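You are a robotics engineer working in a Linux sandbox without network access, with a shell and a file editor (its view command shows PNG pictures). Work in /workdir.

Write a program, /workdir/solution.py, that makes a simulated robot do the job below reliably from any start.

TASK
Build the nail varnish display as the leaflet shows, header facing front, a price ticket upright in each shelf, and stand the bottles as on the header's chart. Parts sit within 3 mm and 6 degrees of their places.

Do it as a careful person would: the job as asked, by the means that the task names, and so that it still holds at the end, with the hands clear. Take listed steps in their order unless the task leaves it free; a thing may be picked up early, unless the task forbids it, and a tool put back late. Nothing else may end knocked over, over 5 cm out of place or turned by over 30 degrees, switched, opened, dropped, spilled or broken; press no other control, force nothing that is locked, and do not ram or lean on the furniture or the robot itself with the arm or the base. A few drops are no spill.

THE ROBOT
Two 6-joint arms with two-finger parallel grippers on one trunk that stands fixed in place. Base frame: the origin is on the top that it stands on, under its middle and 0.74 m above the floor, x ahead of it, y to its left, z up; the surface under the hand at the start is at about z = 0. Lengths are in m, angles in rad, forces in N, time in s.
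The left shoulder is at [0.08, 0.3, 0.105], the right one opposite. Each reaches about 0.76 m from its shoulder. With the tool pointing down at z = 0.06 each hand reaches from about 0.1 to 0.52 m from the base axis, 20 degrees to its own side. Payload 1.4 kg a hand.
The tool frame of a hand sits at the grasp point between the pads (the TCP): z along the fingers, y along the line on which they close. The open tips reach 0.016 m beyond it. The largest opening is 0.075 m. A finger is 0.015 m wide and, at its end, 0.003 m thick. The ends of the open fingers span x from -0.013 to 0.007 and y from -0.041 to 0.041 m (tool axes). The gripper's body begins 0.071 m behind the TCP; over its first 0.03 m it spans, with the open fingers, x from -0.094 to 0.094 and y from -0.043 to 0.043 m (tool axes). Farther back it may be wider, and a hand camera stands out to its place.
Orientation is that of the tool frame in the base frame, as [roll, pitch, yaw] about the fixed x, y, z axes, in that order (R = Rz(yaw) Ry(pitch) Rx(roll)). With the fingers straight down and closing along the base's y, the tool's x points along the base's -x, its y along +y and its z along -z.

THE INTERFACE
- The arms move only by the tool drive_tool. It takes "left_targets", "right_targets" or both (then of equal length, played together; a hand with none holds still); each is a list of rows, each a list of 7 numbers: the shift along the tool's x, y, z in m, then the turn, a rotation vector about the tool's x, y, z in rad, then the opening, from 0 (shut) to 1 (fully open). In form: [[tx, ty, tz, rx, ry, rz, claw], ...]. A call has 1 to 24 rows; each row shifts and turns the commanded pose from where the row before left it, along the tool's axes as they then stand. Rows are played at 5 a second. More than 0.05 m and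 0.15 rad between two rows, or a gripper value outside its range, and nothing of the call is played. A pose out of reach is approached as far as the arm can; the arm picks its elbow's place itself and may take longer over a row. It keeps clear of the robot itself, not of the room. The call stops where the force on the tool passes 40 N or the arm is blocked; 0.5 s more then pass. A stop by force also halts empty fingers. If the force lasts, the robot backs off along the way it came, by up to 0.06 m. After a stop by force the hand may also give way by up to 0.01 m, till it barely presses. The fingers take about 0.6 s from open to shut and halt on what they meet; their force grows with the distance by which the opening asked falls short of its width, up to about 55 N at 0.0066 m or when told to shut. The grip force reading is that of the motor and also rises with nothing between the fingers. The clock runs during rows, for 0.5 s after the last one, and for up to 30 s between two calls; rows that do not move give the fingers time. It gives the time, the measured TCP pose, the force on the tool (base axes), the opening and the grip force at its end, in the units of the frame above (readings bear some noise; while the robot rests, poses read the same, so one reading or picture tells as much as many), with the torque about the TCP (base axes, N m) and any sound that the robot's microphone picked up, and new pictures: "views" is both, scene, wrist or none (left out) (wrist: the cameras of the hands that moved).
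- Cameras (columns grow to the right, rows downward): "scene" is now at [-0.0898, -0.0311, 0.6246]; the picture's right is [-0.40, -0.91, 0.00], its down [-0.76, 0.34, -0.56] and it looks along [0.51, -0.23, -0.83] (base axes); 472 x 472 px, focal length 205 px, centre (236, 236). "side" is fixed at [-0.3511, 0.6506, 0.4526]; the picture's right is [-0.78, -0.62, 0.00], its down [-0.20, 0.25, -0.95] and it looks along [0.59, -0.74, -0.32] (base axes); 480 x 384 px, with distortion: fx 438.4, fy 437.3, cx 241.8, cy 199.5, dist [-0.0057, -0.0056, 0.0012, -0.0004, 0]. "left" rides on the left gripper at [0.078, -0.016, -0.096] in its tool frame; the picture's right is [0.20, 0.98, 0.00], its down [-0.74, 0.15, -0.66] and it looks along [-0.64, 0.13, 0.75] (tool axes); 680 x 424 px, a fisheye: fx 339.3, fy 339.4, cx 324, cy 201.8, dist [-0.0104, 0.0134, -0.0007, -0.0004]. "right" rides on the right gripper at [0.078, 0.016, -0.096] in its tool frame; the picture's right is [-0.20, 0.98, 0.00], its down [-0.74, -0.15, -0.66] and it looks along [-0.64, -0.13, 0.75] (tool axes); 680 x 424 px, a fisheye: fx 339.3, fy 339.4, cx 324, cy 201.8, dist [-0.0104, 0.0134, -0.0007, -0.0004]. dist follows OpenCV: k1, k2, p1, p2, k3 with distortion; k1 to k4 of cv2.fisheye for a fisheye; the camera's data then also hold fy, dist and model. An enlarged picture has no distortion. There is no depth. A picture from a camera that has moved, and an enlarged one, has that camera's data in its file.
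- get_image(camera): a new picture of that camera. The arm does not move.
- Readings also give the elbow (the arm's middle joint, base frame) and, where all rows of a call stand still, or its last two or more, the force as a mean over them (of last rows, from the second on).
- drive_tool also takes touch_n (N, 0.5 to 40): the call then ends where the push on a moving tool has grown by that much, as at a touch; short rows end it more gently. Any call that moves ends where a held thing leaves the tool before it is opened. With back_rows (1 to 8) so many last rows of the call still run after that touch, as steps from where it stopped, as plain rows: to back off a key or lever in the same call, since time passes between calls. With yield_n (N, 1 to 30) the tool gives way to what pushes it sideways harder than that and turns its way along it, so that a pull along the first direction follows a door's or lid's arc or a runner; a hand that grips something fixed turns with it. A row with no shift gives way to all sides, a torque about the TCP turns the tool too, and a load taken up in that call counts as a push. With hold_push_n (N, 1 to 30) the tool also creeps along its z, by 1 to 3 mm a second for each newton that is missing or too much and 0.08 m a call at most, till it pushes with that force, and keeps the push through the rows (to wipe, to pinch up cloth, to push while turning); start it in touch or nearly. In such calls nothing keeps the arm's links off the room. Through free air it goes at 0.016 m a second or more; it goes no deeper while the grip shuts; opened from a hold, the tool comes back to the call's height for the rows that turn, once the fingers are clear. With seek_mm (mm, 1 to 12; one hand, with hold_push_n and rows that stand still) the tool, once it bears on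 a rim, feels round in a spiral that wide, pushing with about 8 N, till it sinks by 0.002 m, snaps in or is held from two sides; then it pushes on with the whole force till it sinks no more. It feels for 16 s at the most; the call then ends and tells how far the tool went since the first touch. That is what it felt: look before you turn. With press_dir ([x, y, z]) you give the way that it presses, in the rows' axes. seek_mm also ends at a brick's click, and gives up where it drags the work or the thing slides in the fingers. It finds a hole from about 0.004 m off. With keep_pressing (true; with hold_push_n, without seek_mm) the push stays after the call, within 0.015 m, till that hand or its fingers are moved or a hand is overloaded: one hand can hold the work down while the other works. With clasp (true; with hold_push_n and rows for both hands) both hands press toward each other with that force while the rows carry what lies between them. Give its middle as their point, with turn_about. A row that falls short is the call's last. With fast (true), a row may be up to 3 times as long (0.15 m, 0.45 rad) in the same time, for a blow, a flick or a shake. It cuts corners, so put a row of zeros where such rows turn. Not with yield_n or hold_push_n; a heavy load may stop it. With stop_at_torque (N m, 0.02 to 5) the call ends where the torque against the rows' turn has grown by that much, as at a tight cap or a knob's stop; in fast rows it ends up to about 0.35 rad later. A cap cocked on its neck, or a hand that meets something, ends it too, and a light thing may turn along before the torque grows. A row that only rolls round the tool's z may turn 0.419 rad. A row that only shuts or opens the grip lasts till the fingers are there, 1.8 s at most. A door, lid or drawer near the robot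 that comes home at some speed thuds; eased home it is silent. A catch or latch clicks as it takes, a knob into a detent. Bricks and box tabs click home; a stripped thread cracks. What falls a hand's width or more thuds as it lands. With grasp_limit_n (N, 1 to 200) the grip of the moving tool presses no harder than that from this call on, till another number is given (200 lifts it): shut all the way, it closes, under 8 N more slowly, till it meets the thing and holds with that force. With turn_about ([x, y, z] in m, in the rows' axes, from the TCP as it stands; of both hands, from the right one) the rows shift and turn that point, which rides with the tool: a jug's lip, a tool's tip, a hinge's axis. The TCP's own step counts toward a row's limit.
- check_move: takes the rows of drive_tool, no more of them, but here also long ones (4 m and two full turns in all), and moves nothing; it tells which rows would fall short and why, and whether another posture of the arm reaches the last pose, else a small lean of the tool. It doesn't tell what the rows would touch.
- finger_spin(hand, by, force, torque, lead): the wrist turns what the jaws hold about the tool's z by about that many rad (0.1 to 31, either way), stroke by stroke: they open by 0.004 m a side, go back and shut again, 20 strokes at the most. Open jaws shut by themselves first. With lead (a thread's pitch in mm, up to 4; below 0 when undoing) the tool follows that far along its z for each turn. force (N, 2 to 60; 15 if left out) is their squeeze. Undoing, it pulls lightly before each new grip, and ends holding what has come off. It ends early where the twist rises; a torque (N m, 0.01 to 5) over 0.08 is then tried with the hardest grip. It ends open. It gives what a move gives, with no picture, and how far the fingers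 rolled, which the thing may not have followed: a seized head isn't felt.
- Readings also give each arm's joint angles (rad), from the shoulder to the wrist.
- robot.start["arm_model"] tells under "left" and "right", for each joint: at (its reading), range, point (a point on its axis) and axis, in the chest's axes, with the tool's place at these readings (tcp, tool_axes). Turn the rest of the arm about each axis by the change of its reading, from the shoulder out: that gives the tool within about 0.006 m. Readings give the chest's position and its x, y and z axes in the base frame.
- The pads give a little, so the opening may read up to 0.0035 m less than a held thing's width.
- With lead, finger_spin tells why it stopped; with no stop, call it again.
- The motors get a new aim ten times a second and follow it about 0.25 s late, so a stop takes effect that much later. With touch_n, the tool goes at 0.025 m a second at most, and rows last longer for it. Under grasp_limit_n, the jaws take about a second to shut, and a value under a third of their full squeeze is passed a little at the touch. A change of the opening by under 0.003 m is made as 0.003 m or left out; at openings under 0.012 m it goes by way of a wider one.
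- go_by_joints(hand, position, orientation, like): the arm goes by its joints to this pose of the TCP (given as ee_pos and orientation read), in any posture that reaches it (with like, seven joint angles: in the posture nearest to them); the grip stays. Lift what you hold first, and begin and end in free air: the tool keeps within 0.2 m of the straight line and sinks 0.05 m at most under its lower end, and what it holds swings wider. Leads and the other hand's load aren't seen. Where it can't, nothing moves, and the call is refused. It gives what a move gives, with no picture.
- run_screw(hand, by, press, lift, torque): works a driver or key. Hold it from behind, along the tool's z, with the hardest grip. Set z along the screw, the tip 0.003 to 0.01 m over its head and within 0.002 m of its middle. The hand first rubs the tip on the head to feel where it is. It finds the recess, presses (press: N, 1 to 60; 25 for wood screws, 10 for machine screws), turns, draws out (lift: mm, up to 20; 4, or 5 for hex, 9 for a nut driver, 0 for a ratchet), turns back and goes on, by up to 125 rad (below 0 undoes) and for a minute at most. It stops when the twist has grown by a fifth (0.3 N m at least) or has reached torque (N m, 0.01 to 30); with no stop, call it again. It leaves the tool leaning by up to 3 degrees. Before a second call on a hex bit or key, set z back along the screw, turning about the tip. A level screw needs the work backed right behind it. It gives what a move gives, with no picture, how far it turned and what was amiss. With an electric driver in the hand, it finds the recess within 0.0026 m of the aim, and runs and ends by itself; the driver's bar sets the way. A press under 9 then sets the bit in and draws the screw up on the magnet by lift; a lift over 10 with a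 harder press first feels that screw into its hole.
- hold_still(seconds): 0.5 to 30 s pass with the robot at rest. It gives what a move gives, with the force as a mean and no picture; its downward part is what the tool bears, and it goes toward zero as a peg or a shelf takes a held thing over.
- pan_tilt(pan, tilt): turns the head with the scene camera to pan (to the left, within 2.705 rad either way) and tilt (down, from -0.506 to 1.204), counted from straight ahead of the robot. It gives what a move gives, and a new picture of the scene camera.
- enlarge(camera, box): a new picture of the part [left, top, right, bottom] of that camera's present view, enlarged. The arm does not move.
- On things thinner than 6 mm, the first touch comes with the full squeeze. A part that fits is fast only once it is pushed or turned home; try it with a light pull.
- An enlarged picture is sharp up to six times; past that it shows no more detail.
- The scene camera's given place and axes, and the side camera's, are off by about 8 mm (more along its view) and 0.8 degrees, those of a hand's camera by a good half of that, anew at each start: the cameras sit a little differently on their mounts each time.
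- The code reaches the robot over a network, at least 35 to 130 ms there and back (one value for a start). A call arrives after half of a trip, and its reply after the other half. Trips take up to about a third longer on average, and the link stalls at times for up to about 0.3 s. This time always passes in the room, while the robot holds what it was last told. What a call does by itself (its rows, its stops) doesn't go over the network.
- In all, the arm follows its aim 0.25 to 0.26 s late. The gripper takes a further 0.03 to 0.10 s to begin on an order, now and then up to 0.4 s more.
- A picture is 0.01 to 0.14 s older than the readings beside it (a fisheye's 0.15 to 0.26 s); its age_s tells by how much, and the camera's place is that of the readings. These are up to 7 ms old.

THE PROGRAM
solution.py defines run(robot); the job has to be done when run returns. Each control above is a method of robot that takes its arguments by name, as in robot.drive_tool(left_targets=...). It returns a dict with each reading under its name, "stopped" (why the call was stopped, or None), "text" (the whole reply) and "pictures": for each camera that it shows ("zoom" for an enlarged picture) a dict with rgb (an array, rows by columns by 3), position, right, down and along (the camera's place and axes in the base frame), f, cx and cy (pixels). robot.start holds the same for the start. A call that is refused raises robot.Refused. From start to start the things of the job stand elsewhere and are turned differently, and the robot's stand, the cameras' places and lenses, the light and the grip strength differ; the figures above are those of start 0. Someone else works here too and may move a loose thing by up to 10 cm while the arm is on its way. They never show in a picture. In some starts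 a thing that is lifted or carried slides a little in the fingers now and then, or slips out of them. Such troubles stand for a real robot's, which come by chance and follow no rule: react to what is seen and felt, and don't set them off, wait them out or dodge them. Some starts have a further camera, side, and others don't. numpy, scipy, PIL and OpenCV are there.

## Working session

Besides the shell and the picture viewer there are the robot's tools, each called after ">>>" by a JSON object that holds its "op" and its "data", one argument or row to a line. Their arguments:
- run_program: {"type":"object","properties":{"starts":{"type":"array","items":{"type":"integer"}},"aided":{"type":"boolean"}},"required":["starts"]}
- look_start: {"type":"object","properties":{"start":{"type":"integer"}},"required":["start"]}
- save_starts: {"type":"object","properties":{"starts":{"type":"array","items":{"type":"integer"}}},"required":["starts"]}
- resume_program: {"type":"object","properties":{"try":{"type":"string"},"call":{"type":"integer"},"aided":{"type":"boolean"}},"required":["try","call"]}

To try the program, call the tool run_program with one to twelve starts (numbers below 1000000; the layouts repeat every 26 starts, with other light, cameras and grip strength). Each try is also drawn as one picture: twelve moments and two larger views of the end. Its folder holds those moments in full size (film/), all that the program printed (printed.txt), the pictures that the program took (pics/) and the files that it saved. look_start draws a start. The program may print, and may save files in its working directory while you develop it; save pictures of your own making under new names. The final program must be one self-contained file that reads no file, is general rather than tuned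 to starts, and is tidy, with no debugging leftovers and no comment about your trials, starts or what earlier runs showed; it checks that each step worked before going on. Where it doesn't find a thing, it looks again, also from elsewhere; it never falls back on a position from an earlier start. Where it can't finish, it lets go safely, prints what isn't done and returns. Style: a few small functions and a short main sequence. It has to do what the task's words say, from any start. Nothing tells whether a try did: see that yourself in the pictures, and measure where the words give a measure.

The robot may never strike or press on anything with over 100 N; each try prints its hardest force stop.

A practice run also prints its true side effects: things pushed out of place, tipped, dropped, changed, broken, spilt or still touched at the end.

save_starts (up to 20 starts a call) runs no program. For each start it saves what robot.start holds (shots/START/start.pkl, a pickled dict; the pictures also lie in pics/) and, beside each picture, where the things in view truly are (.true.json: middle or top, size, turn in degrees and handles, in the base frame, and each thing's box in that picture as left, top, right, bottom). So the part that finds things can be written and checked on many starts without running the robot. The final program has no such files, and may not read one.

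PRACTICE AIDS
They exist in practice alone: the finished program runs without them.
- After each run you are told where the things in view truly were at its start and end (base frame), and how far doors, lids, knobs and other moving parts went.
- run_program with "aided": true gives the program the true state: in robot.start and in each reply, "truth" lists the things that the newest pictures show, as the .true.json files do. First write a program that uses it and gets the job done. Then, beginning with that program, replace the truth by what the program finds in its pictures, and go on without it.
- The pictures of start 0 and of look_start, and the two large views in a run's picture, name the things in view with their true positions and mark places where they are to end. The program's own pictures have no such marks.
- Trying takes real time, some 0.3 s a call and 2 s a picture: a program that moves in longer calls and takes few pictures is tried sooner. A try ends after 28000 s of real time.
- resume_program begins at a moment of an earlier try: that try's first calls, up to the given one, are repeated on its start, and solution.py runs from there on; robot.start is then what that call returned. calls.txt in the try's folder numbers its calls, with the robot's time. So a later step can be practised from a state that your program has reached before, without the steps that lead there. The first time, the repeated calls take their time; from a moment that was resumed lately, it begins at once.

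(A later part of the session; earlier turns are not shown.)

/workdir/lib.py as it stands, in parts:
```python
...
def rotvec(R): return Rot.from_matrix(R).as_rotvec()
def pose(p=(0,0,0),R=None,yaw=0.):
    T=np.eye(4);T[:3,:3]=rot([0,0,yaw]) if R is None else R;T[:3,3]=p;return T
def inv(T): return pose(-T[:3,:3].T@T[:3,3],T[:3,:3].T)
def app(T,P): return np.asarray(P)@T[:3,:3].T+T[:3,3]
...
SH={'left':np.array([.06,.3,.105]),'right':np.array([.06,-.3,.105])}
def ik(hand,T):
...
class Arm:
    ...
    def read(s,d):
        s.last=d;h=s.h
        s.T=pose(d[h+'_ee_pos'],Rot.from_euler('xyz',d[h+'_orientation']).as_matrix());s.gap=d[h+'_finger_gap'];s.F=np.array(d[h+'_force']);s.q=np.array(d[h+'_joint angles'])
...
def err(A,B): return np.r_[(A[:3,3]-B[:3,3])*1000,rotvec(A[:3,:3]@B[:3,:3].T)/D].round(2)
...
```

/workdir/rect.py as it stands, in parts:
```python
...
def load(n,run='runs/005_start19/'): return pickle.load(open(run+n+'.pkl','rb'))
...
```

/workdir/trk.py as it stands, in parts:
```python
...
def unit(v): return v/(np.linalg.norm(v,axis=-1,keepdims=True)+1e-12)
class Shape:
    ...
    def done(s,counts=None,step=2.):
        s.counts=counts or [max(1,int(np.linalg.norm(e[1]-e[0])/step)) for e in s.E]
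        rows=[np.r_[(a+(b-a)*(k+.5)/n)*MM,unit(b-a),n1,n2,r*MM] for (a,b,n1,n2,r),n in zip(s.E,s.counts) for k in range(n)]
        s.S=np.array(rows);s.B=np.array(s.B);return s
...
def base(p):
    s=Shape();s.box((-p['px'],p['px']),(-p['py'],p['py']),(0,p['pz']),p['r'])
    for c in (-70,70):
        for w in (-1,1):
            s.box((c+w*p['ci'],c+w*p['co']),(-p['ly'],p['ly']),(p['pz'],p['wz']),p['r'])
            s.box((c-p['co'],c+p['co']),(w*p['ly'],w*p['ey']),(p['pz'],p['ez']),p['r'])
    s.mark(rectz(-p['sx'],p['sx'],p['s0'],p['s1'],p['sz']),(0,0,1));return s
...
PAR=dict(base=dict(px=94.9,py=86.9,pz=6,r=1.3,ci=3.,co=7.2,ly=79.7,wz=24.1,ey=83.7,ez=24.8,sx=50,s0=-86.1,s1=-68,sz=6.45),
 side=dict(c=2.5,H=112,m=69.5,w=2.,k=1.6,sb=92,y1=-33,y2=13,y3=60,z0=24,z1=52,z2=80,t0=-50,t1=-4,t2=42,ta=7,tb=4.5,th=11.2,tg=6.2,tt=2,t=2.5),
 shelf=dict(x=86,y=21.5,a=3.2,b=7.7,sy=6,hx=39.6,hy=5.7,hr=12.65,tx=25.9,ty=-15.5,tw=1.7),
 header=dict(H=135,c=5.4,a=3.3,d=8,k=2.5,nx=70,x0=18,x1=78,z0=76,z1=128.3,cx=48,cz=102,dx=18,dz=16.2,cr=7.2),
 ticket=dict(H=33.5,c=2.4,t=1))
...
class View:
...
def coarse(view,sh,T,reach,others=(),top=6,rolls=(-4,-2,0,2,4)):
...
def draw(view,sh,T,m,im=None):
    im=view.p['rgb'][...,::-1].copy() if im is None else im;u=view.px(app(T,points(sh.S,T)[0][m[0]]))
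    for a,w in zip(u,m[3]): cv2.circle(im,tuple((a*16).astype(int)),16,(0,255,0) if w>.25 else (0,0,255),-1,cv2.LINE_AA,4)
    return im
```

```bash
cd /workdir; cat trk.py
```

```text
from lib import *
MM=.001
def unit(v): return v/(np.linalg.norm(v,axis=-1,keepdims=True)+1e-12)
class Shape:
    def __init__(s): s.E=[];s.B=[]
    def edge(s,a,b,n1,n2,r=0.):
        a,b=np.array(a,float),np.array(b,float);s.E.append((a,b,np.array(n1,float),np.array(n2,float),r))
    def box(s,x,y,z,r=None):
        lo,hi=np.sort([x,y,z],1).T;s.B.append(np.r_[(lo+hi)/2,(hi-lo)/2]*MM)
        if r is not None: s.prism([(lo[0],lo[1]),(hi[0],lo[1]),(hi[0],hi[1]),(lo[0],hi[1])],2,lo[2],hi[2],r)
    def prism(s,outline,axis,lo,hi,r=0.):
        up=np.eye(3)[axis];n=len(outline);mid=(lo+hi)/2
        at=lambda v,w:np.insert(np.array(v[:2],float),axis,w if len(v)<3 else mid+np.sign(w-mid)*v[2]/2)
        out=lambda a,b:unit(np.insert(np.array([b[1]-a[1],a[0]-b[0]],float),axis,0))
        for i in range(n):
            z,a,b=outline[i-1],outline[i],outline[(i+1)%n]
            s.edge(at(a,hi),at(b,hi),up,out(a,b),r);s.edge(at(a,lo),at(b,lo),-up,out(a,b),r)
            if (a[0]-z[0])*(b[1]-a[1])-(a[1]-z[1])*(b[0]-a[0])>1e-6: s.edge(at(a,lo),at(a,hi),out(z,a),out(a,b),r)
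    def mark(s,pts,n):
        for a,b in zip(pts,np.roll(pts,-1,0)): s.edge(a,b,n,n)
    def done(s,counts=None,step=2.):
        s.counts=counts or [max(1,int(np.linalg.norm(e[1]-e[0])/step)) for e in s.E]
        rows=[np.r_[(a+(b-a)*(k+.5)/n)*MM,unit(b-a),n1,n2,r*MM] for (a,b,n1,n2,r),n in zip(s.E,s.counts) for k in range(n)]
        s.S=np.array(rows);s.B=np.array(s.B);return s
def rectz(x0,x1,y0,y1,z): return [(x0,y0,z),(x1,y0,z),(x1,y1,z),(x0,y1,z)]
def circ(x,y,z,r,n=36): return [(x+r*np.cos(a),y+r*np.sin(a),z) for a in np.arange(n)*2*np.pi/n]
def base(p):
    s=Shape();s.box((-p['px'],p['px']),(-p['py'],p['py']),(0,p['pz']),p['r'])
    for c in (-70,70):
        for w in (-1,1):
            s.box((c+w*p['ci'],c+w*p['co']),(-p['ly'],p['ly']),(p['pz'],p['wz']),p['r'])
            s.box((c-p['co'],c+p['co']),(w*p['ly'],w*p['ey']),(p['pz'],p['ez']),p['r'])
    s.mark(rectz(-p['sx'],p['sx'],p['s0'],p['s1'],p['sz']),(0,0,1));return s
def side(p):
    s=Shape();c=p['c'];L=79;o=[(-L,c),(-L+c,0),(L-c,0),(L,c),(L,p['H'])]
    m,w,k=p['m'],p['w'],p['k']
    o+=[(m+w+k,p['H']),(m+w,p['H']-k),(m+w,p['sb']),(m-w,p['sb']),(m-w,p['H']-k),(m-w-k,p['H']),(p['y3'],p['H'])]
    ys=[-L,p['y1'],p['y2'],p['y3']];s.box((-2.5,2.5),(p['y3'],m-w),(0,p['H']));s.box((-2.5,2.5),(m+w,L),(0,p['H']))
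    for i in (2,1,0):
        z=p['z%d'%i];t=p['t%d'%i];a,b,h,g=p['ta'],p['tb'],p['th'],p['tg']
        o+=[(ys[i+1],z),(t+a,z),(t+a,z+g),(t+b,z+h,p['tt']),(t-b,z+h,p['tt']),(t-a,z+g),(t-a,z),(ys[i],z)]
        s.box((-2.5,2.5),(ys[i],L),(0,z));s.box((-2,2),(t-6,t+6),(z,z+11))
    s.prism(o,0,-p['t'],p['t']);return s
def shelf(p):
    s=Shape();s.box((-p['x'],p['x']),(-p['y'],p['y']),(0,16),0);up=(0,0,1)
    for c in (-70,70): s.mark(rectz(c-p['a'],c+p['a'],p['sy']-p['b'],p['sy']+p['b'],16),up)
    for c in (-1,0,1): s.mark(circ(c*p['hx'],p['hy'],16,p['hr']),up)
    s.mark(rectz(-p['tx'],p['tx'],p['ty']-p['tw'],p['ty']+p['tw'],16),up);return s
def header(p):
    s=Shape();W,H,c,a,d,k=86,p['H'],p['c'],p['a'],p['d'],p['k'];o=[(-W,0)]
    for x in (-p['nx'],p['nx']): o+=[(x-a-k,0),(x-a,k),(x-a,d),(x+a,d),(x+a,k),(x+a+k,0)]
    o+=[(W,0),(W,H-c),(W-c,H),(-W+c,H),(-W,H-c)];s.prism(o,1,-1.5,1.5);s.box((-W,W),(-1.5,1.5),(d,H));s.box((-62,62),(-1.5,1.5),(0,H))
    s.mark([(p['x0'],-1.6,p['z0']),(p['x1'],-1.6,p['z0']),(p['x1'],-1.6,p['z1']),(p['x0'],-1.6,p['z1'])],(0,-1,0))
    for i in (-1,0,1):
        for j in (-1,0,1): s.mark([(x,-1.6,z) for x,z,_ in circ(p['cx']+i*p['dx'],p['cz']+j*p['dz'],0,p['cr'],16)],(0,-1,0))
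    return s
def ticket(p):
    s=Shape();W,H,c,t=25,p['H'],p['c'],p['t']
    s.prism([(-W,c),(-W+c,0),(W-c,0),(W,c),(W,H),(-W,H)],1,-t,t);s.box((-W,W),(-t,t),(0,H));return s
PAR=dict(base=dict(px=94.9,py=86.9,pz=6,r=1.3,ci=3.,co=7.2,ly=79.7,wz=24.1,ey=83.7,ez=24.8,sx=50,s0=-86.1,s1=-68,sz=6.45),
 side=dict(c=2.5,H=112,m=69.5,w=2.,k=1.6,sb=92,y1=-33,y2=13,y3=60,z0=24,z1=52,z2=80,t0=-50,t1=-4,t2=42,ta=7,tb=4.5,th=11.2,tg=6.2,tt=2,t=2.5),
 shelf=dict(x=86,y=21.5,a=3.2,b=7.7,sy=6,hx=39.6,hy=5.7,hr=12.65,tx=25.9,ty=-15.5,tw=1.7),
 header=dict(H=135,c=5.4,a=3.3,d=8,k=2.5,nx=70,x0=18,x1=78,z0=76,z1=128.3,cx=48,cz=102,dx=18,dz=16.2,cr=7.2),
 ticket=dict(H=33.5,c=2.4,t=1))
MK=dict(base=base,side=side,shelf=shelf,header=header,ticket=ticket)
class View:
    def __init__(s,p):
        s.p=p;s.T=pose(p['position'],Rot.from_matrix(np.c_[p['right'],p['down'],p['along']]).as_matrix());s.f=p['f'];s.c=np.array([p['cx'],p['cy']])-.5
        s.im=cv2.GaussianBlur(p['rgb'].astype(np.float32),(0,0),.7);s.size=np.array(s.im.shape[1::-1])
    def px(s,Q): return s.f*Q[...,:2]/np.maximum(Q[...,2:],1e-4)+s.c
    def at(s,u): 
        v=u.reshape(len(u),-1,2).astype(np.float32);return cv2.remap(s.im,v[...,0],v[...,1],cv2.INTER_LINEAR,borderMode=cv2.BORDER_REPLICATE).reshape(u.shape[:-1]+(3,))
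def hidden(Q,T,B,grow):
    o=inv(T)[:3,3];d=Q@T[:3,:3];d=np.where(abs(d)<1e-9,1e-9,d)[:,None]
    t0=(B[:,:3]-B[:,3:]-grow-o)/d;t1=(B[:,:3]+B[:,3:]+grow-o)/d
    a=np.minimum(t0,t1).max(-1);b=np.maximum(t0,t1).min(-1)
    return ((a<b)&(a<1)&(b>0)).any(1)
def points(S,T):
    eye=inv(T)[:3,3];P,t,n1,n2,r=S[:,:3],S[:,3:6],S[:,6:9],S[:,9:12],S[:,12:]
    v=unit(eye-P);f1,f2=(n1*v).sum(1),(n2*v).sum(1)
    m=unit(np.cross(t,v));m*=np.sign((m*(n1+n2)).sum(1))[:,None]
    sil=(f1*f2<0)[:,None];P=P+r*(np.where(sil,m,unit(n1+n2))-n1-n2)
    return P,np.maximum(f1,f2)>.05,sil[:,0]
def visible(view,sh,T,others=()):
    P,ok,sil=points(sh.S,T);Q=app(T,P);u=view.px(Q)
    ok&=(Q[:,2]>.02)&(u>3).all(1)&(u<view.size-4).all(1)
    ok[ok]=~hidden(Q[ok],T,sh.B,-.0004)
    for To,B in others: ok[ok]=~hidden(Q[ok],To,B,.001)
    return np.flatnonzero(ok),P[ok],sil[ok]
def normals(view,T,P,t):
    u=view.px(app(T,P));d=unit(view.px(app(T,P+t*1e-4))-u);return u,np.c_[d[:,1],-d[:,0]]
def peaks(view,u,n,R):
    s=np.arange(-R-2,R+3);t=np.c_[-n[:,1],n[:,0]]
    prof=view.at(u[:,None,None]+s[:,None,None]*n[:,None,None]+np.array([-1.5,0,1.5])[:,None]*t[:,None,None]).mean(2)
    g=np.linalg.norm(prof[:,2:]-prof[:,:-2],axis=-1)/2
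    a,b,c=g[:,:-2],g[:,1:-1],g[:,2:];pk=(b>a)&(b>=c)&(b>2.5)
    return s[2:-2]+.5*(a-c)/np.minimum(a-2*b+c,-1e-6)*pk,pk*b/(b+8)
def jac(view,T,P,n):
    Q=app(T,P);z=Q[:,2:];g=view.f/z*np.c_[n,-(n*Q[:,:2]/z).sum(1)]@T[:3,:3]
    return np.c_[g,np.cross(P,g)]
def twist(x): return pose(x[:3],rot(x[3:]))
def refine(view,sh,T,sigs,others=(),damp=1e3):
    idx,P,sil=visible(view,sh,T,others);t=sh.S[idx,3:6]
    for sig in sigs:
        u,n=normals(view,T,P,t);d,w=peaks(view,u,n,int(2.5*sig)+2);J=jac(view,T,P,n);x=np.zeros(6)
        for it in range(4):
            e=d-(J@x)[:,None];q=w*np.exp(-.5*(e/sig)**2);k=q.argmax(1);r=np.arange(len(k));W=q[r,k]/sig**2
            x=np.linalg.solve(J.T*W@J+np.diag([damp*10]*3+[damp*.1]*3),J.T*W@d[r,k])
        T=T@twist(x)
    return T,q[r,k].sum()/len(sh.S),(idx,u+n*d[r,k][:,None],n,q[r,k],sil)
def coarse(view,sh,T,reach,others=(),top=6,rolls=(-4,-2,0,2,4)):
    k=max(1,int(reach/25));im=cv2.resize(view.im,None,fx=1/k,fy=1/k,interpolation=cv2.INTER_AREA)
    gx,gy=cv2.Sobel(im,-1,1,0)/8,cv2.Sobel(im,-1,0,1)/8;A=np.arange(8)*np.pi/8;mag=np.sqrt((gx**2+gy**2).sum(-1));R=int(reach/k)
    G=np.array([np.pad(cv2.GaussianBlur((np.linalg.norm(gx*np.float32(np.cos(a))+gy*np.float32(np.sin(a)),axis=-1)/(mag+1e-3))**6*mag/(mag+8),(0,0),1.),R+40) for a in A])
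    idx,P,_=visible(view,sh,T,others);st=max(1,len(P)//400);P=P[::st];t=sh.S[idx[::st],3:6];out=[]
    c=app(T,P).mean(0)
    for roll in rolls:
      for sc in (.96,1,1.04):
        T1=pose(c*(sc-1))@pose(R=rot(unit(c)*roll*D))@T;u,n=normals(view,T1,P,t);b=np.round(np.arctan2(n[:,1],n[:,0])/np.pi*8).astype(int)%8
        S=np.zeros((2*R+1,2*R+1),np.float32)
        for (x,y),j in zip(np.clip(np.round((u+.5)/k-.5).astype(int)+40,0,np.array(im.shape[1::-1])+79),b): S+=G[j,y:y+2*R+1,x:x+2*R+1]
        y,x=np.unravel_index(S.argmax(),S.shape);c1=np.r_[c[:2]/c[2]+np.array([x-R,y-R])*k/view.f,1]
        out.append((S.max(),pose(R=rot(np.cross(unit(c),unit(c1))))@T1))
    out.sort(key=lambda o:-o[0]);res=[]
    for _,T1 in out[:top]:
        T1=refine(view,sh,T1,[3*k,2*k,k+1],others)[0];res.append(refine(view,sh,T1,[3,2,1.5,1,1],others))
    return max(res,key=lambda r:r[1])
def draw(view,sh,T,m,im=None):
    im=view.p['rgb'][...,::-1].copy() if im is None else im;u=view.px(app(T,points(sh.S,T)[0][m[0]]))
    for a,w in zip(u,m[3]): cv2.circle(im,tuple((a*16).astype(int)),16,(0,255,0) if w>.25 else (0,0,255),-1,cv2.LINE_AA,4)
    return im
```

```bash
cd /workdir; cat > ana1.py <<'E'
from trk import *
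sh=base(PAR['base']).done()
TB=pose([.298,.041,0],yaw=-89*D)
res={}
for s in (19,45,71):
    out=pickle.load(open(f'runs/007_start{s}/sweep.pkl','rb'));res[s]=[]
    ims=[]
    for h,Tc,T1,T2,q,F,p in out:
        v=View(p);T0=inv(v.T)@TB
        T,sc,m=coarse(v,sh,T0,70)
        Ttrue=TB@inv(T)
        res[s].append((h,Tc,T1,T2,q,F,v.T,Ttrue,sc))
        print(s,h,'%.2f'%sc,err(Ttrue,v.T),'cmd',err(T2,Tc))
        ims.append(cv2.resize(draw(v,sh,T,m),(226,226),interpolation=cv2.INTER_AREA))
    cv2.imwrite(f'pics/sw{s}.png',np.vstack([np.hstack(ims[i:i+8]) for i in range(0,48,8)]))
pickle.dump(res,open('sweepres.pkl','wb'))
E
python3 ana1.py | head -60; tail -3 runs/007_start19/printed.txt
```

```text
19 right 0.46 [-1.97  2.88 -0.88  0.77  0.68 -1.19] cmd [ 0.72 -2.61  0.18 -0.72 -0.48  0.14]
19 right 0.43 [-5.23  5.81 -3.07  0.48  0.56 -1.78] cmd [ 2.32 -0.77 -5.2  -0.92  0.12 -0.61]
19 right 0.41 [-2.36  3.67 -1.82  0.51  0.85 -1.41] cmd [-4.44 -3.7  -5.08 -1.18  1.19 -0.4 ]
19 right 0.32 [-1.89  1.1  -0.25  0.81  0.71 -1.36] cmd [ 2.5  -2.23 -4.72 -1.26  0.95 -0.98]
19 right 0.35 [-1.88  1.42 -0.98  0.73  0.81 -1.33] cmd [-2.63  0.03  1.99  0.8  -0.07 -0.33]
19 right 0.40 [-3.14  3.49 -3.52  0.26  0.92 -1.54] cmd [-3.6   0.04  1.64  0.55  0.28 -0.2 ]
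19 right 0.40 [-4.7   3.38 -6.97  0.12  1.09 -1.07] cmd [-2.18  1.22 -1.03 -0.34  1.08 -0.2 ]
19 right 0.44 [-8.06  4.86 -6.34 -0.12  0.97 -1.37] cmd [-0.17  4.44  5.94  1.7   0.07  0.34]
19 right 0.40 [-4.25  3.19 -3.34  0.48  0.79 -0.88] cmd [ 0.28 -1.86  6.01  0.02 -0.61 -0.69]
19 right 0.39 [-5.49  3.66 -4.21  0.36  0.54 -1.76] cmd [ 3.73 -2.52 -6.85 -1.27 -0.32 -0.2 ]
19 right 0.45 [-5.68  5.47 -4.45 -0.07  1.05 -0.97] cmd [-1.56 -0.64 -3.75 -1.18  0.86  0.85]
19 right 0.40 [-5.38  5.17 -3.89  0.08  0.86 -0.3 ] cmd [-0.39 -1.72  4.15 -0.01  0.11  0.39]
19 right 0.47 [-4.53  5.32 -6.37  0.94  0.68 -1.61] cmd [-0.71 -1.41 -1.9  -0.39 -0.35  0.55]
19 right 0.45 [-1.9   2.94 -4.74  0.64  0.95 -0.92] cmd [ 3.2  -1.49  0.5  -0.96 -0.49  0.05]
19 right 0.41 [-3.02  2.55 -4.01  1.    0.94 -0.53] cmd [-3.48 -0.38 -3.28  0.09  0.64  0.68]
19 right 0.50 [-0.75  1.27 -5.38  0.87  0.84 -0.86] cmd [ 1.94 -7.34 -2.49 -1.05 -0.46 -0.15]
19 right 0.46 [-2.38  2.37 -5.82  0.71  0.64 -1.34] cmd [-1.01 -1.62  0.79  0.05 -0.82  0.67]
19 right 0.38 [ 2.38 -1.09 -3.91  0.91  0.85 -1.66] cmd [ 1.08 -6.15 -3.46 -1.45  0.08 -1.19]
19 right 0.45 [-0.66  2.85 -4.43  0.61  0.85 -1.31] cmd [-3.83  1.24  2.21  0.82  0.38 -0.16]
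19 right 0.46 [ 0.55  2.03 -3.45  1.11  0.76 -1.67] cmd [ 0.77  4.1   8.74  1.78 -0.93 -0.26]
19 right 0.49 [ 0.6   1.94 -3.81  1.16  0.91 -1.56] cmd [ 0.54  1.89 -5.86  0.16  0.99 -0.56]
19 right 0.50 [-1.64  3.35 -5.79  0.26  1.05 -0.89] cmd [-1.21  1.54 -4.55 -1.16  0.69  0.81]
19 right 0.42 [-0.18 -1.65 -2.06  1.52  0.41 -1.11] cmd [ 5.47  1.67  2.11  0.06 -1.42 -0.14]
19 right 0.54 [ 0.15 -0.18 -3.05  1.16  0.62 -1.54] cmd [-2.78 -0.9  -1.19  0.28  0.12  0.47]
19 right 0.46 [-5.3   0.11 -8.02  0.47  0.61 -2.14] cmd [-1.02 -2.54  0.05  0.62  0.44 -0.92]
19 right 0.38 [ -7.01   1.38 -11.27   0.38   0.61  -1.61] cmd [-3.98 -0.59  0.9   0.87  0.49 -0.17]
19 left 0.37 [ 8.87 -0.26 -6.15  1.73 -0.39 -2.32] cmd [-0.8   2.34  0.38  0.82  0.47  0.84]
19 left 0.39 [10.88  2.92 -6.27  3.47 -1.34 -2.35] cmd [-0.69  0.12  2.68  0.04  0.09 -0.49]
19 left 0.41 [10.85  3.96 -3.15  4.05 -0.67 -2.72] cmd [-0.11  0.84 -2.16 -0.33 -0.39 -0.59]
19 left 0.37 [10.05 -0.24  0.2   3.52  0.87 -3.4 ] cmd [-2.28 -1.65 -1.6  -0.94  0.23  0.33]
19 left 0.43 [11.92 -1.88  0.8   4.58  0.71 -3.36] cmd [-6.11  3.09 -4.76  0.46  1.38  0.34]
19 left 0.42 [ 9.39 -3.39 -2.66  3.73 -0.5  -3.5 ] cmd [ 2.65 -3.65 -1.4  -0.2  -0.36  0.58]
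19 left 0.46 [ 9.05 -4.33 -1.84  4.35 -0.53 -3.07] cmd [-0.56 -2.28  3.1  -2.03  0.13  1.1 ]
19 left 0.36 [ 9.55 -5.65 -0.61  4.96 -0.18 -3.15] cmd [-2.41 -2.53 -1.44 -0.09  1.42 -0.23]
19 left 0.37 [ 7.41 -6.36 -3.42  4.24 -0.06 -3.27] cmd [0.04 0.64 0.18 0.64 0.02 0.78]
19 left 0.41 [ 5.13 -5.51 -4.9   4.16 -0.86 -3.06] cmd [ 3.31 -1.94  5.84 -1.45 -0.81  0.94]
19 left 0.35 [ 6.   -6.76 -5.18  3.17  0.82 -3.61] cmd [-2.41  3.75 -2.89  1.    0.07 -0.73]
19 left 0.40 [ 7.94 -5.09 -2.77  3.55  0.04 -3.55] cmd [ 0.64  1.98  2.75  0.04 -0.74 -0.5 ]
19 left 0.41 [14.07  5.08 -4.5   5.06 -2.02 -2.15] cmd [-1.08  1.77  2.61  0.35  0.18 -0.69]
19 left 0.40 [ 9.84  7.61 -8.3   4.46 -0.28 -2.52] cmd [-3.14  4.03 -7.42  1.62  0.71 -0.07]
19 left 0.42 [ 10.63   9.02 -10.16   4.02  -1.05  -2.34] cmd [ 3.36  0.52 -3.2   0.45 -0.69  0.27]
19 left 0.44 [ 10.88   6.69 -10.02   3.85  -1.14  -2.48] cmd [-0.8   5.62 -6.44  1.6   0.99  1.4 ]
19 left 0.47 [  9.09  10.31 -10.36   4.51  -0.52  -3.14] cmd [-1.32  0.57 -0.63 -0.57  0.19 -0.68]
19 left 0.41 [ 7.54 12.24 -7.43  4.7   0.6  -3.29] cmd [ 0.69 -5.93  0.97 -0.76  0.17 -0.73]
19 left 0.44 [10.09 14.02 -8.59  5.29 -0.24 -2.97] cmd [-0.78 -4.83  1.58 -0.73  0.61 -0.5 ]
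19 left 0.51 [12.04  9.84 -6.76  4.66 -0.19 -3.16] cmd [ 2.1   1.58 -1.14 -0.05 -0.83  0.98]
19 left 0.45 [ 7.67  8.07 -7.77  2.91 -0.08 -3.54] cmd [ 0.43  1.29  2.8   0.36 -0.32  0.46]
19 left 0.42 [ 6.85  6.16 -6.87  2.05  0.3  -3.5 ] cmd [-1.02  1.98 -3.3   0.98 -0.09  0.46]
19 left 0.41 [ 7.12  3.05 -5.76  1.87  0.14 -3.51] cmd [-4.98  3.21 -1.02  1.07  0.6   0.31]
19 left 0.41 [  4.99   7.23 -11.38   3.83   0.24  -3.32] cmd [-2.39  0.36  3.96 -0.14  0.19 -1.15]
19 left 0.40 [12.33  2.97 -2.05  4.23  0.05 -3.17] cmd [-1.15 -4.09  1.55 -1.91  0.06  0.79]
19 left 0.40 [  2.13   8.32 -18.61   4.06  -0.01  -3.45] cmd [-0.74  1.03  0.36  0.98 -0.25 -0.52]
45 right 0.43 [-5.7   3.78  0.44  0.88  0.75 -1.35] cmd [ 0.82 -2.41  0.58 -0.63 -0.4  -0.  ]
45 right 0.40 [-7.6   4.93 -2.45  0.6   0.7  -1.91] cmd [ 2.52 -0.67 -5.2  -0.92  0.28 -0.75]
45 right 0.40 [-5.29  3.39  0.14  0.42  0.99 -1.59] cmd [-4.24 -3.5  -4.58 -1.1   1.1  -0.28]
45 right 0.32 [-5.1   0.49  0.71  0.85  0.94 -1.41] cmd [ 2.9  -1.53 -5.02 -1.26  0.95 -0.98]
45 right 0.35 [-5.66  0.58  0.15  0.77  0.92 -1.48] cmd [-2.93 -0.17  1.29  0.65  0.38 -0.19]
45 right 0.38 [-6.5   1.6  -2.04  0.24  0.93 -1.77] cmd [-4.    0.84  2.84  0.74  0.34 -0.11]
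45 right 0.38 [-6.42  0.48 -6.65  0.26  1.21 -1.27] cmd [-2.38  2.22  0.17  0.2   0.95 -0.09]
45 right 0.43 [-9.31  1.34 -5.87  0.05  1.07 -1.64] cmd [-0.37  4.34  5.74  1.66  0.05  0.63]
```

```bash
cd /workdir; cat > ana2.py <<'E'
from trk import *
from scipy.optimize import least_squares
st=pickle.load(open('shots/19/start.pkl','rb'))
print(st['arm_model'])
print([k for k in st])
E
python3 ana2.py
```

```text
{'left': {'at': [0.00838, 0.44157, 0.0, 1.31685, 1.39365, 1.55823, 0.01571], 'range': [[-2.58309, 3.01942], [-1.53589, 2.05949], [0.0, 0.0], [0.03491, 3.05433], [-1.53589, 1.53589], [0.03491, 3.10669], [-2.05949, 2.05949]], 'point': [[0.06, 0.3, -0.0409], [0.08, 0.2998, 0.0], [0.08, 0.2998, 0.0], [0.1928, 0.2989, 0.2387], [0.4447, 0.2967, 0.252], [0.4834, 0.2964, 0.1776], [0.4436, 0.2963, 0.1427]], 'axis': [[0.0, 0.0, -1.0], [0.0084, 1.0, 0.0], [0.0, 0.0, 0.0], [0.0084, 1.0, 0.0], [0.0084, 1.0, 0.0], [0.9999, -0.0084, -0.0104], [0.0105, 0.0125, 0.9999]], 'slides': [False, False, False, False, False, False, False], 'tcp': [0.3982, 0.2944, 0.0122], 'tool_axes': [[-0.9999, -0.0072, 0.0106], [-0.0074, 0.9999, -0.0124], [-0.0105, -0.0125, -0.9999]]}, 'right': {'at': [0.00942, 0.45274, 0.0, 1.28474, 1.42681, 1.55998, 0.01292], 'range': [[-2.58309, 3.01942], [-1.53589, 2.05949], [0.0, 0.0], [0.03491, 3.05433], [-1.53589, 1.53589], [0.03491, 3.10669], [-2.05949, 2.05949]], 'point': [[0.06, -0.3, -0.0409], [0.08, -0.2998, 0.0], [0.08, -0.2998, 0.0], [0.1955, -0.2987, 0.2374], [0.447, -0.2963, 0.2559], [0.4848, -0.296, 0.1811], [0.4445, -0.296, 0.1467]], 'axis': [[0.0, 0.0, 1.0], [-0.0094, 1.0, 0.0], [0.0, 0.0, 0.0], [-0.0094, 1.0, 0.0], [-0.0094, 1.0, 0.0], [-0.9997, -0.0094, 0.0228], [-0.0229, 0.0106, -0.9997]], 'slides': [False, False, False, False, False, False, False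], 'tcp': [0.3976, -0.2945, 0.0167], 'tool_axes': [[-0.9997, 0.0034, 0.0229], [0.0037, 0.9999, 0.0105], [-0.0229, 0.0106, -0.9997]]}}
['stopped', 'text', 'time_s', 'left_ee_pos', 'left_orientation', 'left_force', 'left_ft_torque', 'left_finger_gap', 'left_gripper_force', 'left_joint angles', 'left_elbow', 'right_ee_pos', 'right_orientation', 'right_force', 'right_ft_torque', 'right_finger_gap', 'right_gripper_force', 'right_joint angles', 'right_elbow', 'chest position', 'chest axes', 'head pan, tilt', 'pictures', 'arm_model']
```

```bash
cd /workdir; cat > ana2.py <<'E'
from trk import *
from scipy.optimize import least_squares
res=pickle.load(open('sweepres.pkl','rb'))
def axes(h,T):
    q=ik(h,T)[0];a=q[0];rad=np.array([np.cos(a),np.sin(a),0]);lat=np.array([-np.sin(a),np.cos(a),0]);z=np.array([0,0,1.])
    dirn=lambda p:np.sin(p)*rad+np.cos(p)*z
    S=SH[h]+.02*rad;E=S+.264*dirn(q[1]);Wp=E+.2522*dirn(q[1]+q[2]-.2403);pitch=q[1]+q[2]+q[3]
    W=app(T,[-.044,0,-.1663]);ax6=-np.cos(pitch)*rad+np.sin(pitch)*z
    return q,np.array([SH[h],S,E,Wp,W,W]),np.array([z,lat,lat,lat,ax6,T[:3,2]])
def grav(h,T):
    q,P,A=axes(h,T);g=np.array([0,0,-9.81])
    ms=[(2,1.5,(P[1]+P[2])/2),(3,1.0,(P[2]+P[3])/2),(4,.4,(P[3]+P[4])/2),(6,1.0,app(T,[-.04,0,-.1]))]
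    return np.array([sum(A[j]@np.cross(c-P[j],m*g) for n,m,c in ms if n>j) for j in range(6)])
def Jac(h,T,c):
    q,P,A=axes(h,T);return np.r_[np.cross(A,c-P).T,A.T]
for s in res:
  for hand in ('right','left'):
    R=[r for r in res[s] if r[0]==hand]
    for name in ('off+mount','+sag','+sag+gain','+sag+lash','+sag+cmd','+sag+base','all'):
        A=[];b=[];prevq=None
        for h,Tc,T1,T2,q7,F,Cr,Ct,sc in R:
            J=Jac(h,T2,Cr[:3,3]);q=ik(h,T2)[0];tau=grav(h,T2);M=np.zeros((6,6));M[:3,:3]=M[3:,3:]=Cr[:3,:3]
            cols=[J,M];dq=np.sign(q-prevq) if prevq is not None else 0*q;prevq=q
            if 'sag' in name or name=='all': cols.append((J*tau)[:,1:])
            if 'gain' in name or name=='all': cols.append(J*q)
            if 'lash' in name or name=='all': cols.append(J*dq)
            if 'cmd' in name: cols.append(J*(ik(h,Tc)[0]-q))
            if 'base' in name or name=='all':
                cols.append(np.r_[np.c_[np.eye(3),np.cross(np.eye(3),Cr[:3,3]-[.3,0,0]).T],np.c_[np.zeros((3,3)),np.eye(3)]])
            W=np.array([1e3]*3+[200]*3)[:,None]
            A.append(np.hstack(cols)*W);b.append(np.r_[Ct[:3,3]-Cr[:3,3],rotvec(Ct[:3,:3]@Cr[:3,:3].T)]*W[:,0])
        A=np.vstack(A);b=np.concatenate(b);x=np.linalg.solve(A.T@A+np.eye(A.shape[1])*100,A.T@b);r=(b-A@x).reshape(-1,6)
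        print(s,hand,name,'rms mm %.2f deg %.2f'%(np.sqrt((r[:,:3]**2).sum(1).mean()),np.sqrt((r[:,3:]**2).sum(1).mean())/200/D))
        if name in('+sag','all'): print('    off',(x[:6]/D).round(2),'mount',(x[6:9]*1e3).round(1),(x[9:12]/D).round(2),'rest',(x[12:]/D).round(2))
E
python3 ana2.py
```

```text
19 right off+mount rms mm 2.86 deg 0.61
19 right +sag rms mm 2.86 deg 0.59
    off [ 0.33 -0.13  4.25 -1.98  0.46  6.07] mount [-9.5  3.5  0.5] [ 0.03  2.83 -3.13] rest [-0.02 -0.45  0.52  0.24 -0.7 ]
19 right +sag+gain rms mm 2.54 deg 0.56
19 right +sag+lash rms mm 2.84 deg 0.58
19 right +sag+cmd rms mm 2.81 deg 0.57
19 right +sag+base rms mm 1.17 deg 0.25
19 right all rms mm 1.11 deg 0.21
    off [-0.69  0.08 -0.85  1.02  2.02  1.03] mount [-0.8  0.5  2.7] [ 0.39 -0.1   0.21] rest [ 0.12  0.07 -0.39  3.24 -1.58  0.38 -0.76 -0.01 -0.71  1.65  0.02 -0.06 -0.02 -0.02 -0.02 -0.07 -0.05  0.14 -0.24 -0.04 -0.37 -1.45 -0.59]
19 left off+mount rms mm 3.24 deg 0.48
19 left +sag rms mm 2.98 deg 0.46
    off [ 0.29  0.92 -4.52  1.67  1.21  2.46] mount [ 3.2 -0.8  8. ] [ 0.32 -1.13  1.4 ] rest [ 0.01  0.84  0.01 -0.66  0.38]
19 left +sag+gain rms mm 2.76 deg 0.48
19 left +sag+lash rms mm 2.76 deg 0.44
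19 left +sag+cmd rms mm 2.81 deg 0.45
19 left +sag+base rms mm 1.17 deg 0.25
19 left all rms mm 1.10 deg 0.23
    off [-0.2  -0.3   1.72  2.14  0.59  1.25] mount [3.  1.2 5.5] [ 0.18 -1.23  1.48] rest [ 0.19 -0.13  0.59 -1.24  2.32 -0.07 -0.81  0.01 -0.23 -1.45  0.01 -0.07  0.05  0.05 -0.   -0.02 -0.06  0.76 -0.21  0.3  -0.23 -1.58 -0.38]
45 right off+mount rms mm 2.87 deg 0.58
45 right +sag rms mm 2.86 deg 0.57
    off [ 0.37 -0.33  3.83 -1.97  0.49  2.74] mount [-0.3  2.1 -2.5] [ 0.02  0.43 -0.42] rest [-0.01 -0.35  0.42  0.31 -0.07]
45 right +sag+gain rms mm 2.52 deg 0.54
45 right +sag+lash rms mm 2.80 deg 0.56
45 right +sag+cmd rms mm 2.80 deg 0.56
45 right +sag+base rms mm 1.29 deg 0.26
45 right all rms mm 1.20 deg 0.22
    off [-0.6   0.49 -1.78  1.51  1.98  0.19] mount [ 3.3 -0.8  0.1] [ 0.35 -0.91  1.08] rest [ 0.05  0.21 -0.62  2.95 -1.21  0.33 -0.11  0.03 -0.87  1.38 -0.   -0.05 -0.05 -0.04 -0.03 -0.08 -0.01  0.13 -0.22 -0.04 -0.25 -1.48 -0.51]
45 left off+mount rms mm 4.40 deg 0.75
45 left +sag rms mm 4.26 deg 0.72
    off [ 0.48  0.48 -2.86  1.33  0.99  1.63] mount [ 4.9 -3.2 12.7] [ 0.76 -1.37  1.95] rest [ 0.07  0.57  0.1  -0.72 -8.1 ]
45 left +sag+gain rms mm 4.09 deg 0.73
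45 left +sag+lash rms mm 4.17 deg 0.71
45 left +sag+cmd rms mm 4.21 deg 0.71
45 left +sag+base rms mm 3.18 deg 0.61
45 left all rms mm 3.07 deg 0.58
    off [-0.22  1.7   3.42  1.21  0.44  0.26] mount [ 4.6 -1.3 10.9] [ 0.49 -1.53  2.04] rest [-0.23 -0.03  1.02 -4.65 -0.96 -0.22  2.66 -0.63 -0.06 -3.95  0.16 -0.06  0.04  0.01  0.02  0.12 -0.05  0.84 -0.29  0.57 -0.57 -1.85 -0.41]
71 right off+mount rms mm 2.81 deg 0.54
71 right +sag rms mm 2.79 deg 0.54
    off [ 0.24 -0.41  4.06 -1.93  0.5   2.33] mount [1.8 4.1 0.9] [0.51 0.15 0.12] rest [-0.   -0.39  0.47  0.29  0.12]
71 right +sag+gain rms mm 2.48 deg 0.51
71 right +sag+lash rms mm 2.75 deg 0.53
71 right +sag+cmd rms mm 2.74 deg 0.52
71 right +sag+base rms mm 1.31 deg 0.25
71 right all rms mm 1.24 deg 0.22
    off [-0.67 -0.26 -0.36  1.37  1.99  1.71] mount [1.4 1.8 3.3] [0.85 0.03 0.21] rest [ 0.13  0.02 -0.48  3.38 -0.91  0.41 -0.71 -0.02 -0.92  1.69 -0.01 -0.05 -0.03 -0.03 -0.02 -0.06 -0.01  0.19 -0.22 -0.06 -0.33 -1.44 -0.56]
71 left off+mount rms mm 3.30 deg 0.47
71 left +sag rms mm 3.01 deg 0.46
    off [ 0.39  1.14 -4.86  1.82  1.18  1.46] mount [ 8.4 -3.7  0.7] [-0.34 -1.97  2.08] rest [ 0.    0.87  0.01 -0.58  0.17]
71 left +sag+gain rms mm 2.73 deg 0.48
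71 left +sag+lash rms mm 2.77 deg 0.44
71 left +sag+cmd rms mm 2.82 deg 0.44
71 left +sag+base rms mm 1.14 deg 0.25
71 left all rms mm 1.05 deg 0.22
    off [-0.15  0.5   1.77  1.27  0.64  1.52] mount [ 5.4 -1.9 -1.9] [-0.47 -1.22  1.2 ] rest [ 0.04 -0.07  0.85 -0.57  3.3  -0.02  0.49  0.07  0.07 -1.02  0.04 -0.09  0.03  0.06  0.01 -0.03 -0.07  0.76 -0.21  0.42 -0.22 -1.47 -0.33]
```

```bash
cd /workdir; cat > ana3.py <<'E'
from trk import *
res=pickle.load(open('sweepres.pkl','rb'))
exec(open('ana2.py').read().split("for s in res")[0].split("'rb'))")[1])
B=np.array([.298,.041,.01])
def tw(A,P,c): return np.r_[np.cross(A,c-P),A]
def feats(h,T,C,name):
    q,P,A=axes(h,T);tau=grav(h,T);cols=[];sd=[];lab=[]
    def add(v,s,l): cols.append(v);sd.append(s);lab.append(l)
    for j in range(6): add(tw(A[j],P[j],B),2*D,'q%d'%j)
    for k in range(3): add(np.r_[C[:3,k],0,0,0],.004,'mt');
    for k in range(3): add(tw(C[:3,k],C[:3,3],B),1*D,'mr')
    add(np.r_[1,0,0,0,0,0.],.0005,'bx');add(np.r_[0,1,0,0,0,0.],.0005,'by');add(np.r_[0,0,0,0,0,1.],.4*D,'byaw')
    if 'b' in name:
        for k in range(2): add(tw(np.eye(3)[k],P[0]*[1,1,0],B),1*D,'tilt')
        for k in range(3): add(np.r_[np.eye(3)[k],0,0,0],.002,'bt')
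    if 's' in name:
        for j in range(1,6): add(tw(A[j],P[j],B)*tau[j],[0,.3,.3,1,1,1][j]*D,'sag%d'%j)
    if 'g' in name:
        for j in range(6): add(tw(A[j],P[j],B)*q[j],.01,'gain%d'%j)
    if 'h' in name:
        for j in range(6):
            add(tw(A[j],P[j],B)*np.sin(q[j]),.01,'sin%d'%j);add(tw(A[j],P[j],B)*np.cos(q[j]),.01,'cos%d'%j)
    if 'l' in name:
        for j in range(4):
            d=unit(P[j+1]-P[j]);n=np.cross(A[1],d)
            add(np.r_[d,0,0,0],.002,'len%d'%j);add(tw(d,P[j],B),.5*D,'twist%d'%j);add(tw(n,P[j],B),.5*D,'bend%d'%j)
        add(np.r_[A[1],0,0,0],.002,'lat');add(tw(np.cross(A[4],A[5]),P[4],B),.5*D,'tw6');add(np.r_[A[4],0,0,0],.002,'o6');add(np.r_[np.cross(A[4],A[5]),0,0,0],.002,'o7')
    return np.array(cols).T,np.array(sd),lab
W=np.array([1/.0004]*3+[1/(.15*D)]*3)
for s in res:
  for hand in ('right','left'):
    R=[r for r in res[s] if r[0]==hand]
    for name in ('','s','b','bs','l','ls','bl','bg','bh','bls','blsh'):
        A=[];b=[]
        for h,Tc,T1,T2,q7,F,Cr,Ct,sc in R:
            J,sd,lab=feats(h,T2,Cr,name);E=Ct@inv(Cr)
            A.append(J*sd*W[:,None]);b.append(np.r_[app(E,B)-B,rotvec(E[:3,:3])]*W)
        A=np.array(A);b=np.array(b);keep=np.ones(len(A),bool)
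        def fit(k):
            a=np.vstack(A[k]);return np.linalg.solve(a.T@a+np.eye(a.shape[1]),a.T@b[k].ravel())
        x=fit(keep);r=np.linalg.norm(b-A@x,axis=1);keep=r<4*np.median(r);x=fit(keep)
        loo=np.array([(b[i]-A[i]@fit(keep&(np.arange(len(A))!=i)))/W for i in np.flatnonzero(keep)])
        print(s,hand,'%5s'%name,keep.sum(),'loo mm',(loo[:,:3].std(0)*1e3).round(2),'deg',(loo[:,3:].std(0)/D).round(2))
        if name in('bs','bls') and s==19: print('   ',' '.join('%s=%.2f'%(l,v*(1e3 if l[:2] in('mt','bx','bt','le','la','o6','o7') or l=='by' else 1/D)) for l,v in zip(lab,x*sd)))
E
python3 ana3.py
```

```text
19 right       26 loo mm [1.31 0.79 1.49] deg [0.29 0.15 0.22]
19 right     s 26 loo mm [1.22 0.76 1.59] deg [0.27 0.19 0.19]
19 right     b 26 loo mm [1.07 0.68 0.46] deg [0.2  0.15 0.18]
19 right    bs 26 loo mm [1.04 0.71 0.49] deg [0.16 0.14 0.16]
    q0=-0.87 q1=1.11 q2=-0.41 q3=-0.97 q4=1.92 q5=1.08 mt=-0.72 mt=-0.37 mt=3.20 mr=0.24 mr=-0.06 mr=0.16 bx=-0.07 by=-0.11 byaw=-0.02 tilt=0.02 tilt=-1.52 bt=-1.19 bt=-1.80 bt=-0.11 sag1=0.02 sag2=0.14 sag3=0.26 sag4=1.18 sag5=-0.43
19 right     l 26 loo mm [0.98 0.79 1.02] deg [0.22 0.16 0.18]
19 right    ls 26 loo mm [0.99 0.76 1.03] deg [0.22 0.12 0.18]
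19 right    bl 26 loo mm [0.94 0.71 0.38] deg [0.18 0.16 0.18]
19 right    bg 26 loo mm [1.08 0.73 0.45] deg [0.17 0.13 0.18]
19 right    bh 26 loo mm [1.14 0.77 0.48] deg [0.17 0.13 0.18]
19 right   bls 26 loo mm [0.91 0.71 0.4 ] deg [0.16 0.12 0.17]
    q0=-1.08 q1=0.74 q2=-0.12 q3=-0.81 q4=1.63 q5=0.95 mt=-0.73 mt=0.14 mt=2.88 mr=0.28 mr=-0.06 mr=0.27 bx=-0.08 by=-0.12 byaw=-0.02 tilt=-0.05 tilt=-1.34 bt=-1.26 bt=-1.95 bt=-0.19 sag1=0.03 sag2=0.12 sag3=0.27 sag4=1.27 sag5=0.02 len0=0.86 twist0=0.27 bend0=0.07 len1=-0.04 twist1=0.23 bend1=-0.23 len2=-0.51 twist2=0.04 bend2=0.04 len3=0.19 twist3=-0.10 bend3=-0.08 lat=-0.28 tw6=-0.22 o6=0.38 o7=1.78
19 right  blsh 26 loo mm [1.   0.76 0.4 ] deg [0.15 0.12 0.2 ]
19 left       26 loo mm [1.19 1.35 1.17] deg [0.23 0.23 0.28]
19 left     s 26 loo mm [1.08 1.41 1.2 ] deg [0.23 0.23 0.28]
19 left     b 26 loo mm [0.95 0.88 0.86] deg [0.17 0.23 0.19]
19 left    bs 26 loo mm [0.82 0.82 0.89] deg [0.15 0.18 0.17]
    q0=0.44 q1=0.03 q2=0.06 q3=1.84 q4=0.68 q5=2.61 mt=0.10 mt=0.92 mt=5.01 mr=0.26 mr=-0.35 mr=0.46 bx=0.62 by=-0.31 byaw=-0.94 tilt=-0.10 tilt=-1.38 bt=9.93 bt=-5.04 bt=-1.87 sag1=0.09 sag2=0.21 sag3=0.39 sag4=1.08 sag5=0.52
19 left     l 26 loo mm [1.14 1.52 1.26] deg [0.24 0.22 0.2 ]
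19 left    ls 26 loo mm [1.15 1.48 1.36] deg [0.26 0.19 0.2 ]
19 left    bl 26 loo mm [0.84 0.9  0.76] deg [0.19 0.23 0.18]
19 left    bg 26 loo mm [0.86 0.89 0.68] deg [0.15 0.19 0.18]
19 left    bh 26 loo mm [0.9  0.9  0.73] deg [0.15 0.19 0.18]
19 left   bls 26 loo mm [0.83 0.85 0.8 ] deg [0.15 0.18 0.17]
    q0=0.51 q1=-0.32 q2=-1.03 q3=2.15 q4=0.14 q5=2.62 mt=0.07 mt=1.41 mt=4.21 mr=0.24 mr=-0.36 mr=0.50 bx=0.63 by=-0.35 byaw=-0.88 tilt=0.08 tilt=-1.47 bt=10.14 bt=-5.60 bt=-1.97 sag1=0.10 sag2=0.44 sag3=0.33 sag4=0.97 sag5=0.41 len0=-3.13 twist0=-0.48 bend0=-0.03 len1=0.71 twist1=-0.04 bend1=0.31 len2=0.60 twist2=0.51 bend2=0.32 len3=3.21 twist3=-0.27 bend3=-0.00 lat=-0.06 tw6=-0.08 o6=2.95 o7=1.34
19 left  blsh 26 loo mm [0.87 0.8  0.83] deg [0.14 0.18 0.15]
45 right       26 loo mm [1.29 0.77 1.53] deg [0.3  0.15 0.21]
45 right     s 26 loo mm [1.25 0.75 1.62] deg [0.28 0.18 0.18]
45 right     b 26 loo mm [1.11 0.74 0.58] deg [0.21 0.15 0.17]
45 right    bs 26 loo mm [1.1  0.76 0.59] deg [0.18 0.14 0.16]
45 right     l 26 loo mm [1.1  0.8  1.05] deg [0.26 0.17 0.18]
45 right    ls 26 loo mm [1.13 0.8  1.06] deg [0.26 0.13 0.18]
45 right    bl 26 loo mm [1.02 0.76 0.49] deg [0.2  0.17 0.17]
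45 right    bg 26 loo mm [1.13 0.77 0.57] deg [0.18 0.13 0.17]
45 right    bh 26 loo mm [1.18 0.81 0.59] deg [0.18 0.12 0.18]
45 right   bls 26 loo mm [1.01 0.75 0.52] deg [0.18 0.12 0.17]
45 right  blsh 26 loo mm [1.06 0.79 0.55] deg [0.17 0.11 0.19]
45 left       25 loo mm [1.4  1.55 1.1 ] deg [0.26 0.25 0.29]
45 left     s 25 loo mm [1.3  1.58 1.18] deg [0.27 0.24 0.29]
45 left     b 25 loo mm [1.12 1.04 0.98] deg [0.19 0.26 0.2 ]
45 left    bs 25 loo mm [0.89 0.9  0.91] deg [0.2  0.19 0.18]
45 left     l 25 loo mm [1.26 1.72 1.31] deg [0.28 0.23 0.2 ]
45 left    ls 25 loo mm [1.28 1.68 1.36] deg [0.3  0.19 0.21]
45 left    bl 25 loo mm [0.95 1.02 0.74] deg [0.21 0.23 0.18]
45 left    bg 25 loo mm [0.97 0.96 0.67] deg [0.19 0.2  0.19]
45 left    bh 25 loo mm [1.05 0.94 0.77] deg [0.19 0.21 0.19]
45 left   bls 25 loo mm [0.92 0.94 0.75] deg [0.19 0.18 0.17]
45 left  blsh 25 loo mm [1.03 0.89 0.81] deg [0.17 0.18 0.17]
71 right       26 loo mm [1.22 0.68 1.53] deg [0.28 0.15 0.21]
71 right     s 26 loo mm [1.17 0.66 1.62] deg [0.26 0.17 0.18]
71 right     b 26 loo mm [1.02 0.64 0.6 ] deg [0.2  0.15 0.16]
71 right    bs 26 loo mm [1.   0.68 0.64] deg [0.17 0.13 0.16]
71 right     l 26 loo mm [0.96 0.7  1.03] deg [0.23 0.16 0.17]
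71 right    ls 26 loo mm [0.97 0.68 1.04] deg [0.24 0.12 0.17]
71 right    bl 26 loo mm [0.93 0.66 0.54] deg [0.19 0.16 0.17]
71 right    bg 26 loo mm [1.01 0.69 0.6 ] deg [0.17 0.12 0.17]
71 right    bh 26 loo mm [1.03 0.7  0.62] deg [0.17 0.12 0.18]
71 right   bls 26 loo mm [0.91 0.67 0.57] deg [0.17 0.11 0.17]
71 right  blsh 26 loo mm [0.95 0.68 0.58] deg [0.16 0.1  0.19]
71 left       26 loo mm [1.06 1.37 1.13] deg [0.24 0.23 0.26]
71 left     s 26 loo mm [0.98 1.42 1.22] deg [0.26 0.23 0.25]
71 left     b 26 loo mm [0.87 0.93 0.87] deg [0.18 0.22 0.18]
71 left    bs 26 loo mm [0.78 0.85 0.94] deg [0.17 0.18 0.15]
71 left     l 26 loo mm [1.09 1.51 1.25] deg [0.25 0.21 0.2 ]
71 left    ls 26 loo mm [1.11 1.46 1.35] deg [0.28 0.18 0.2 ]
71 left    bl 26 loo mm [0.81 0.93 0.78] deg [0.2  0.21 0.18]
71 left    bg 26 loo mm [0.78 0.91 0.69] deg [0.17 0.19 0.16]
71 left    bh 26 loo mm [0.85 0.9  0.74] deg [0.17 0.19 0.16]
71 left   bls 26 loo mm [0.78 0.86 0.82] deg [0.16 0.17 0.16]
71 left  blsh 26 loo mm [0.85 0.82 0.85] deg [0.16 0.17 0.15]
```

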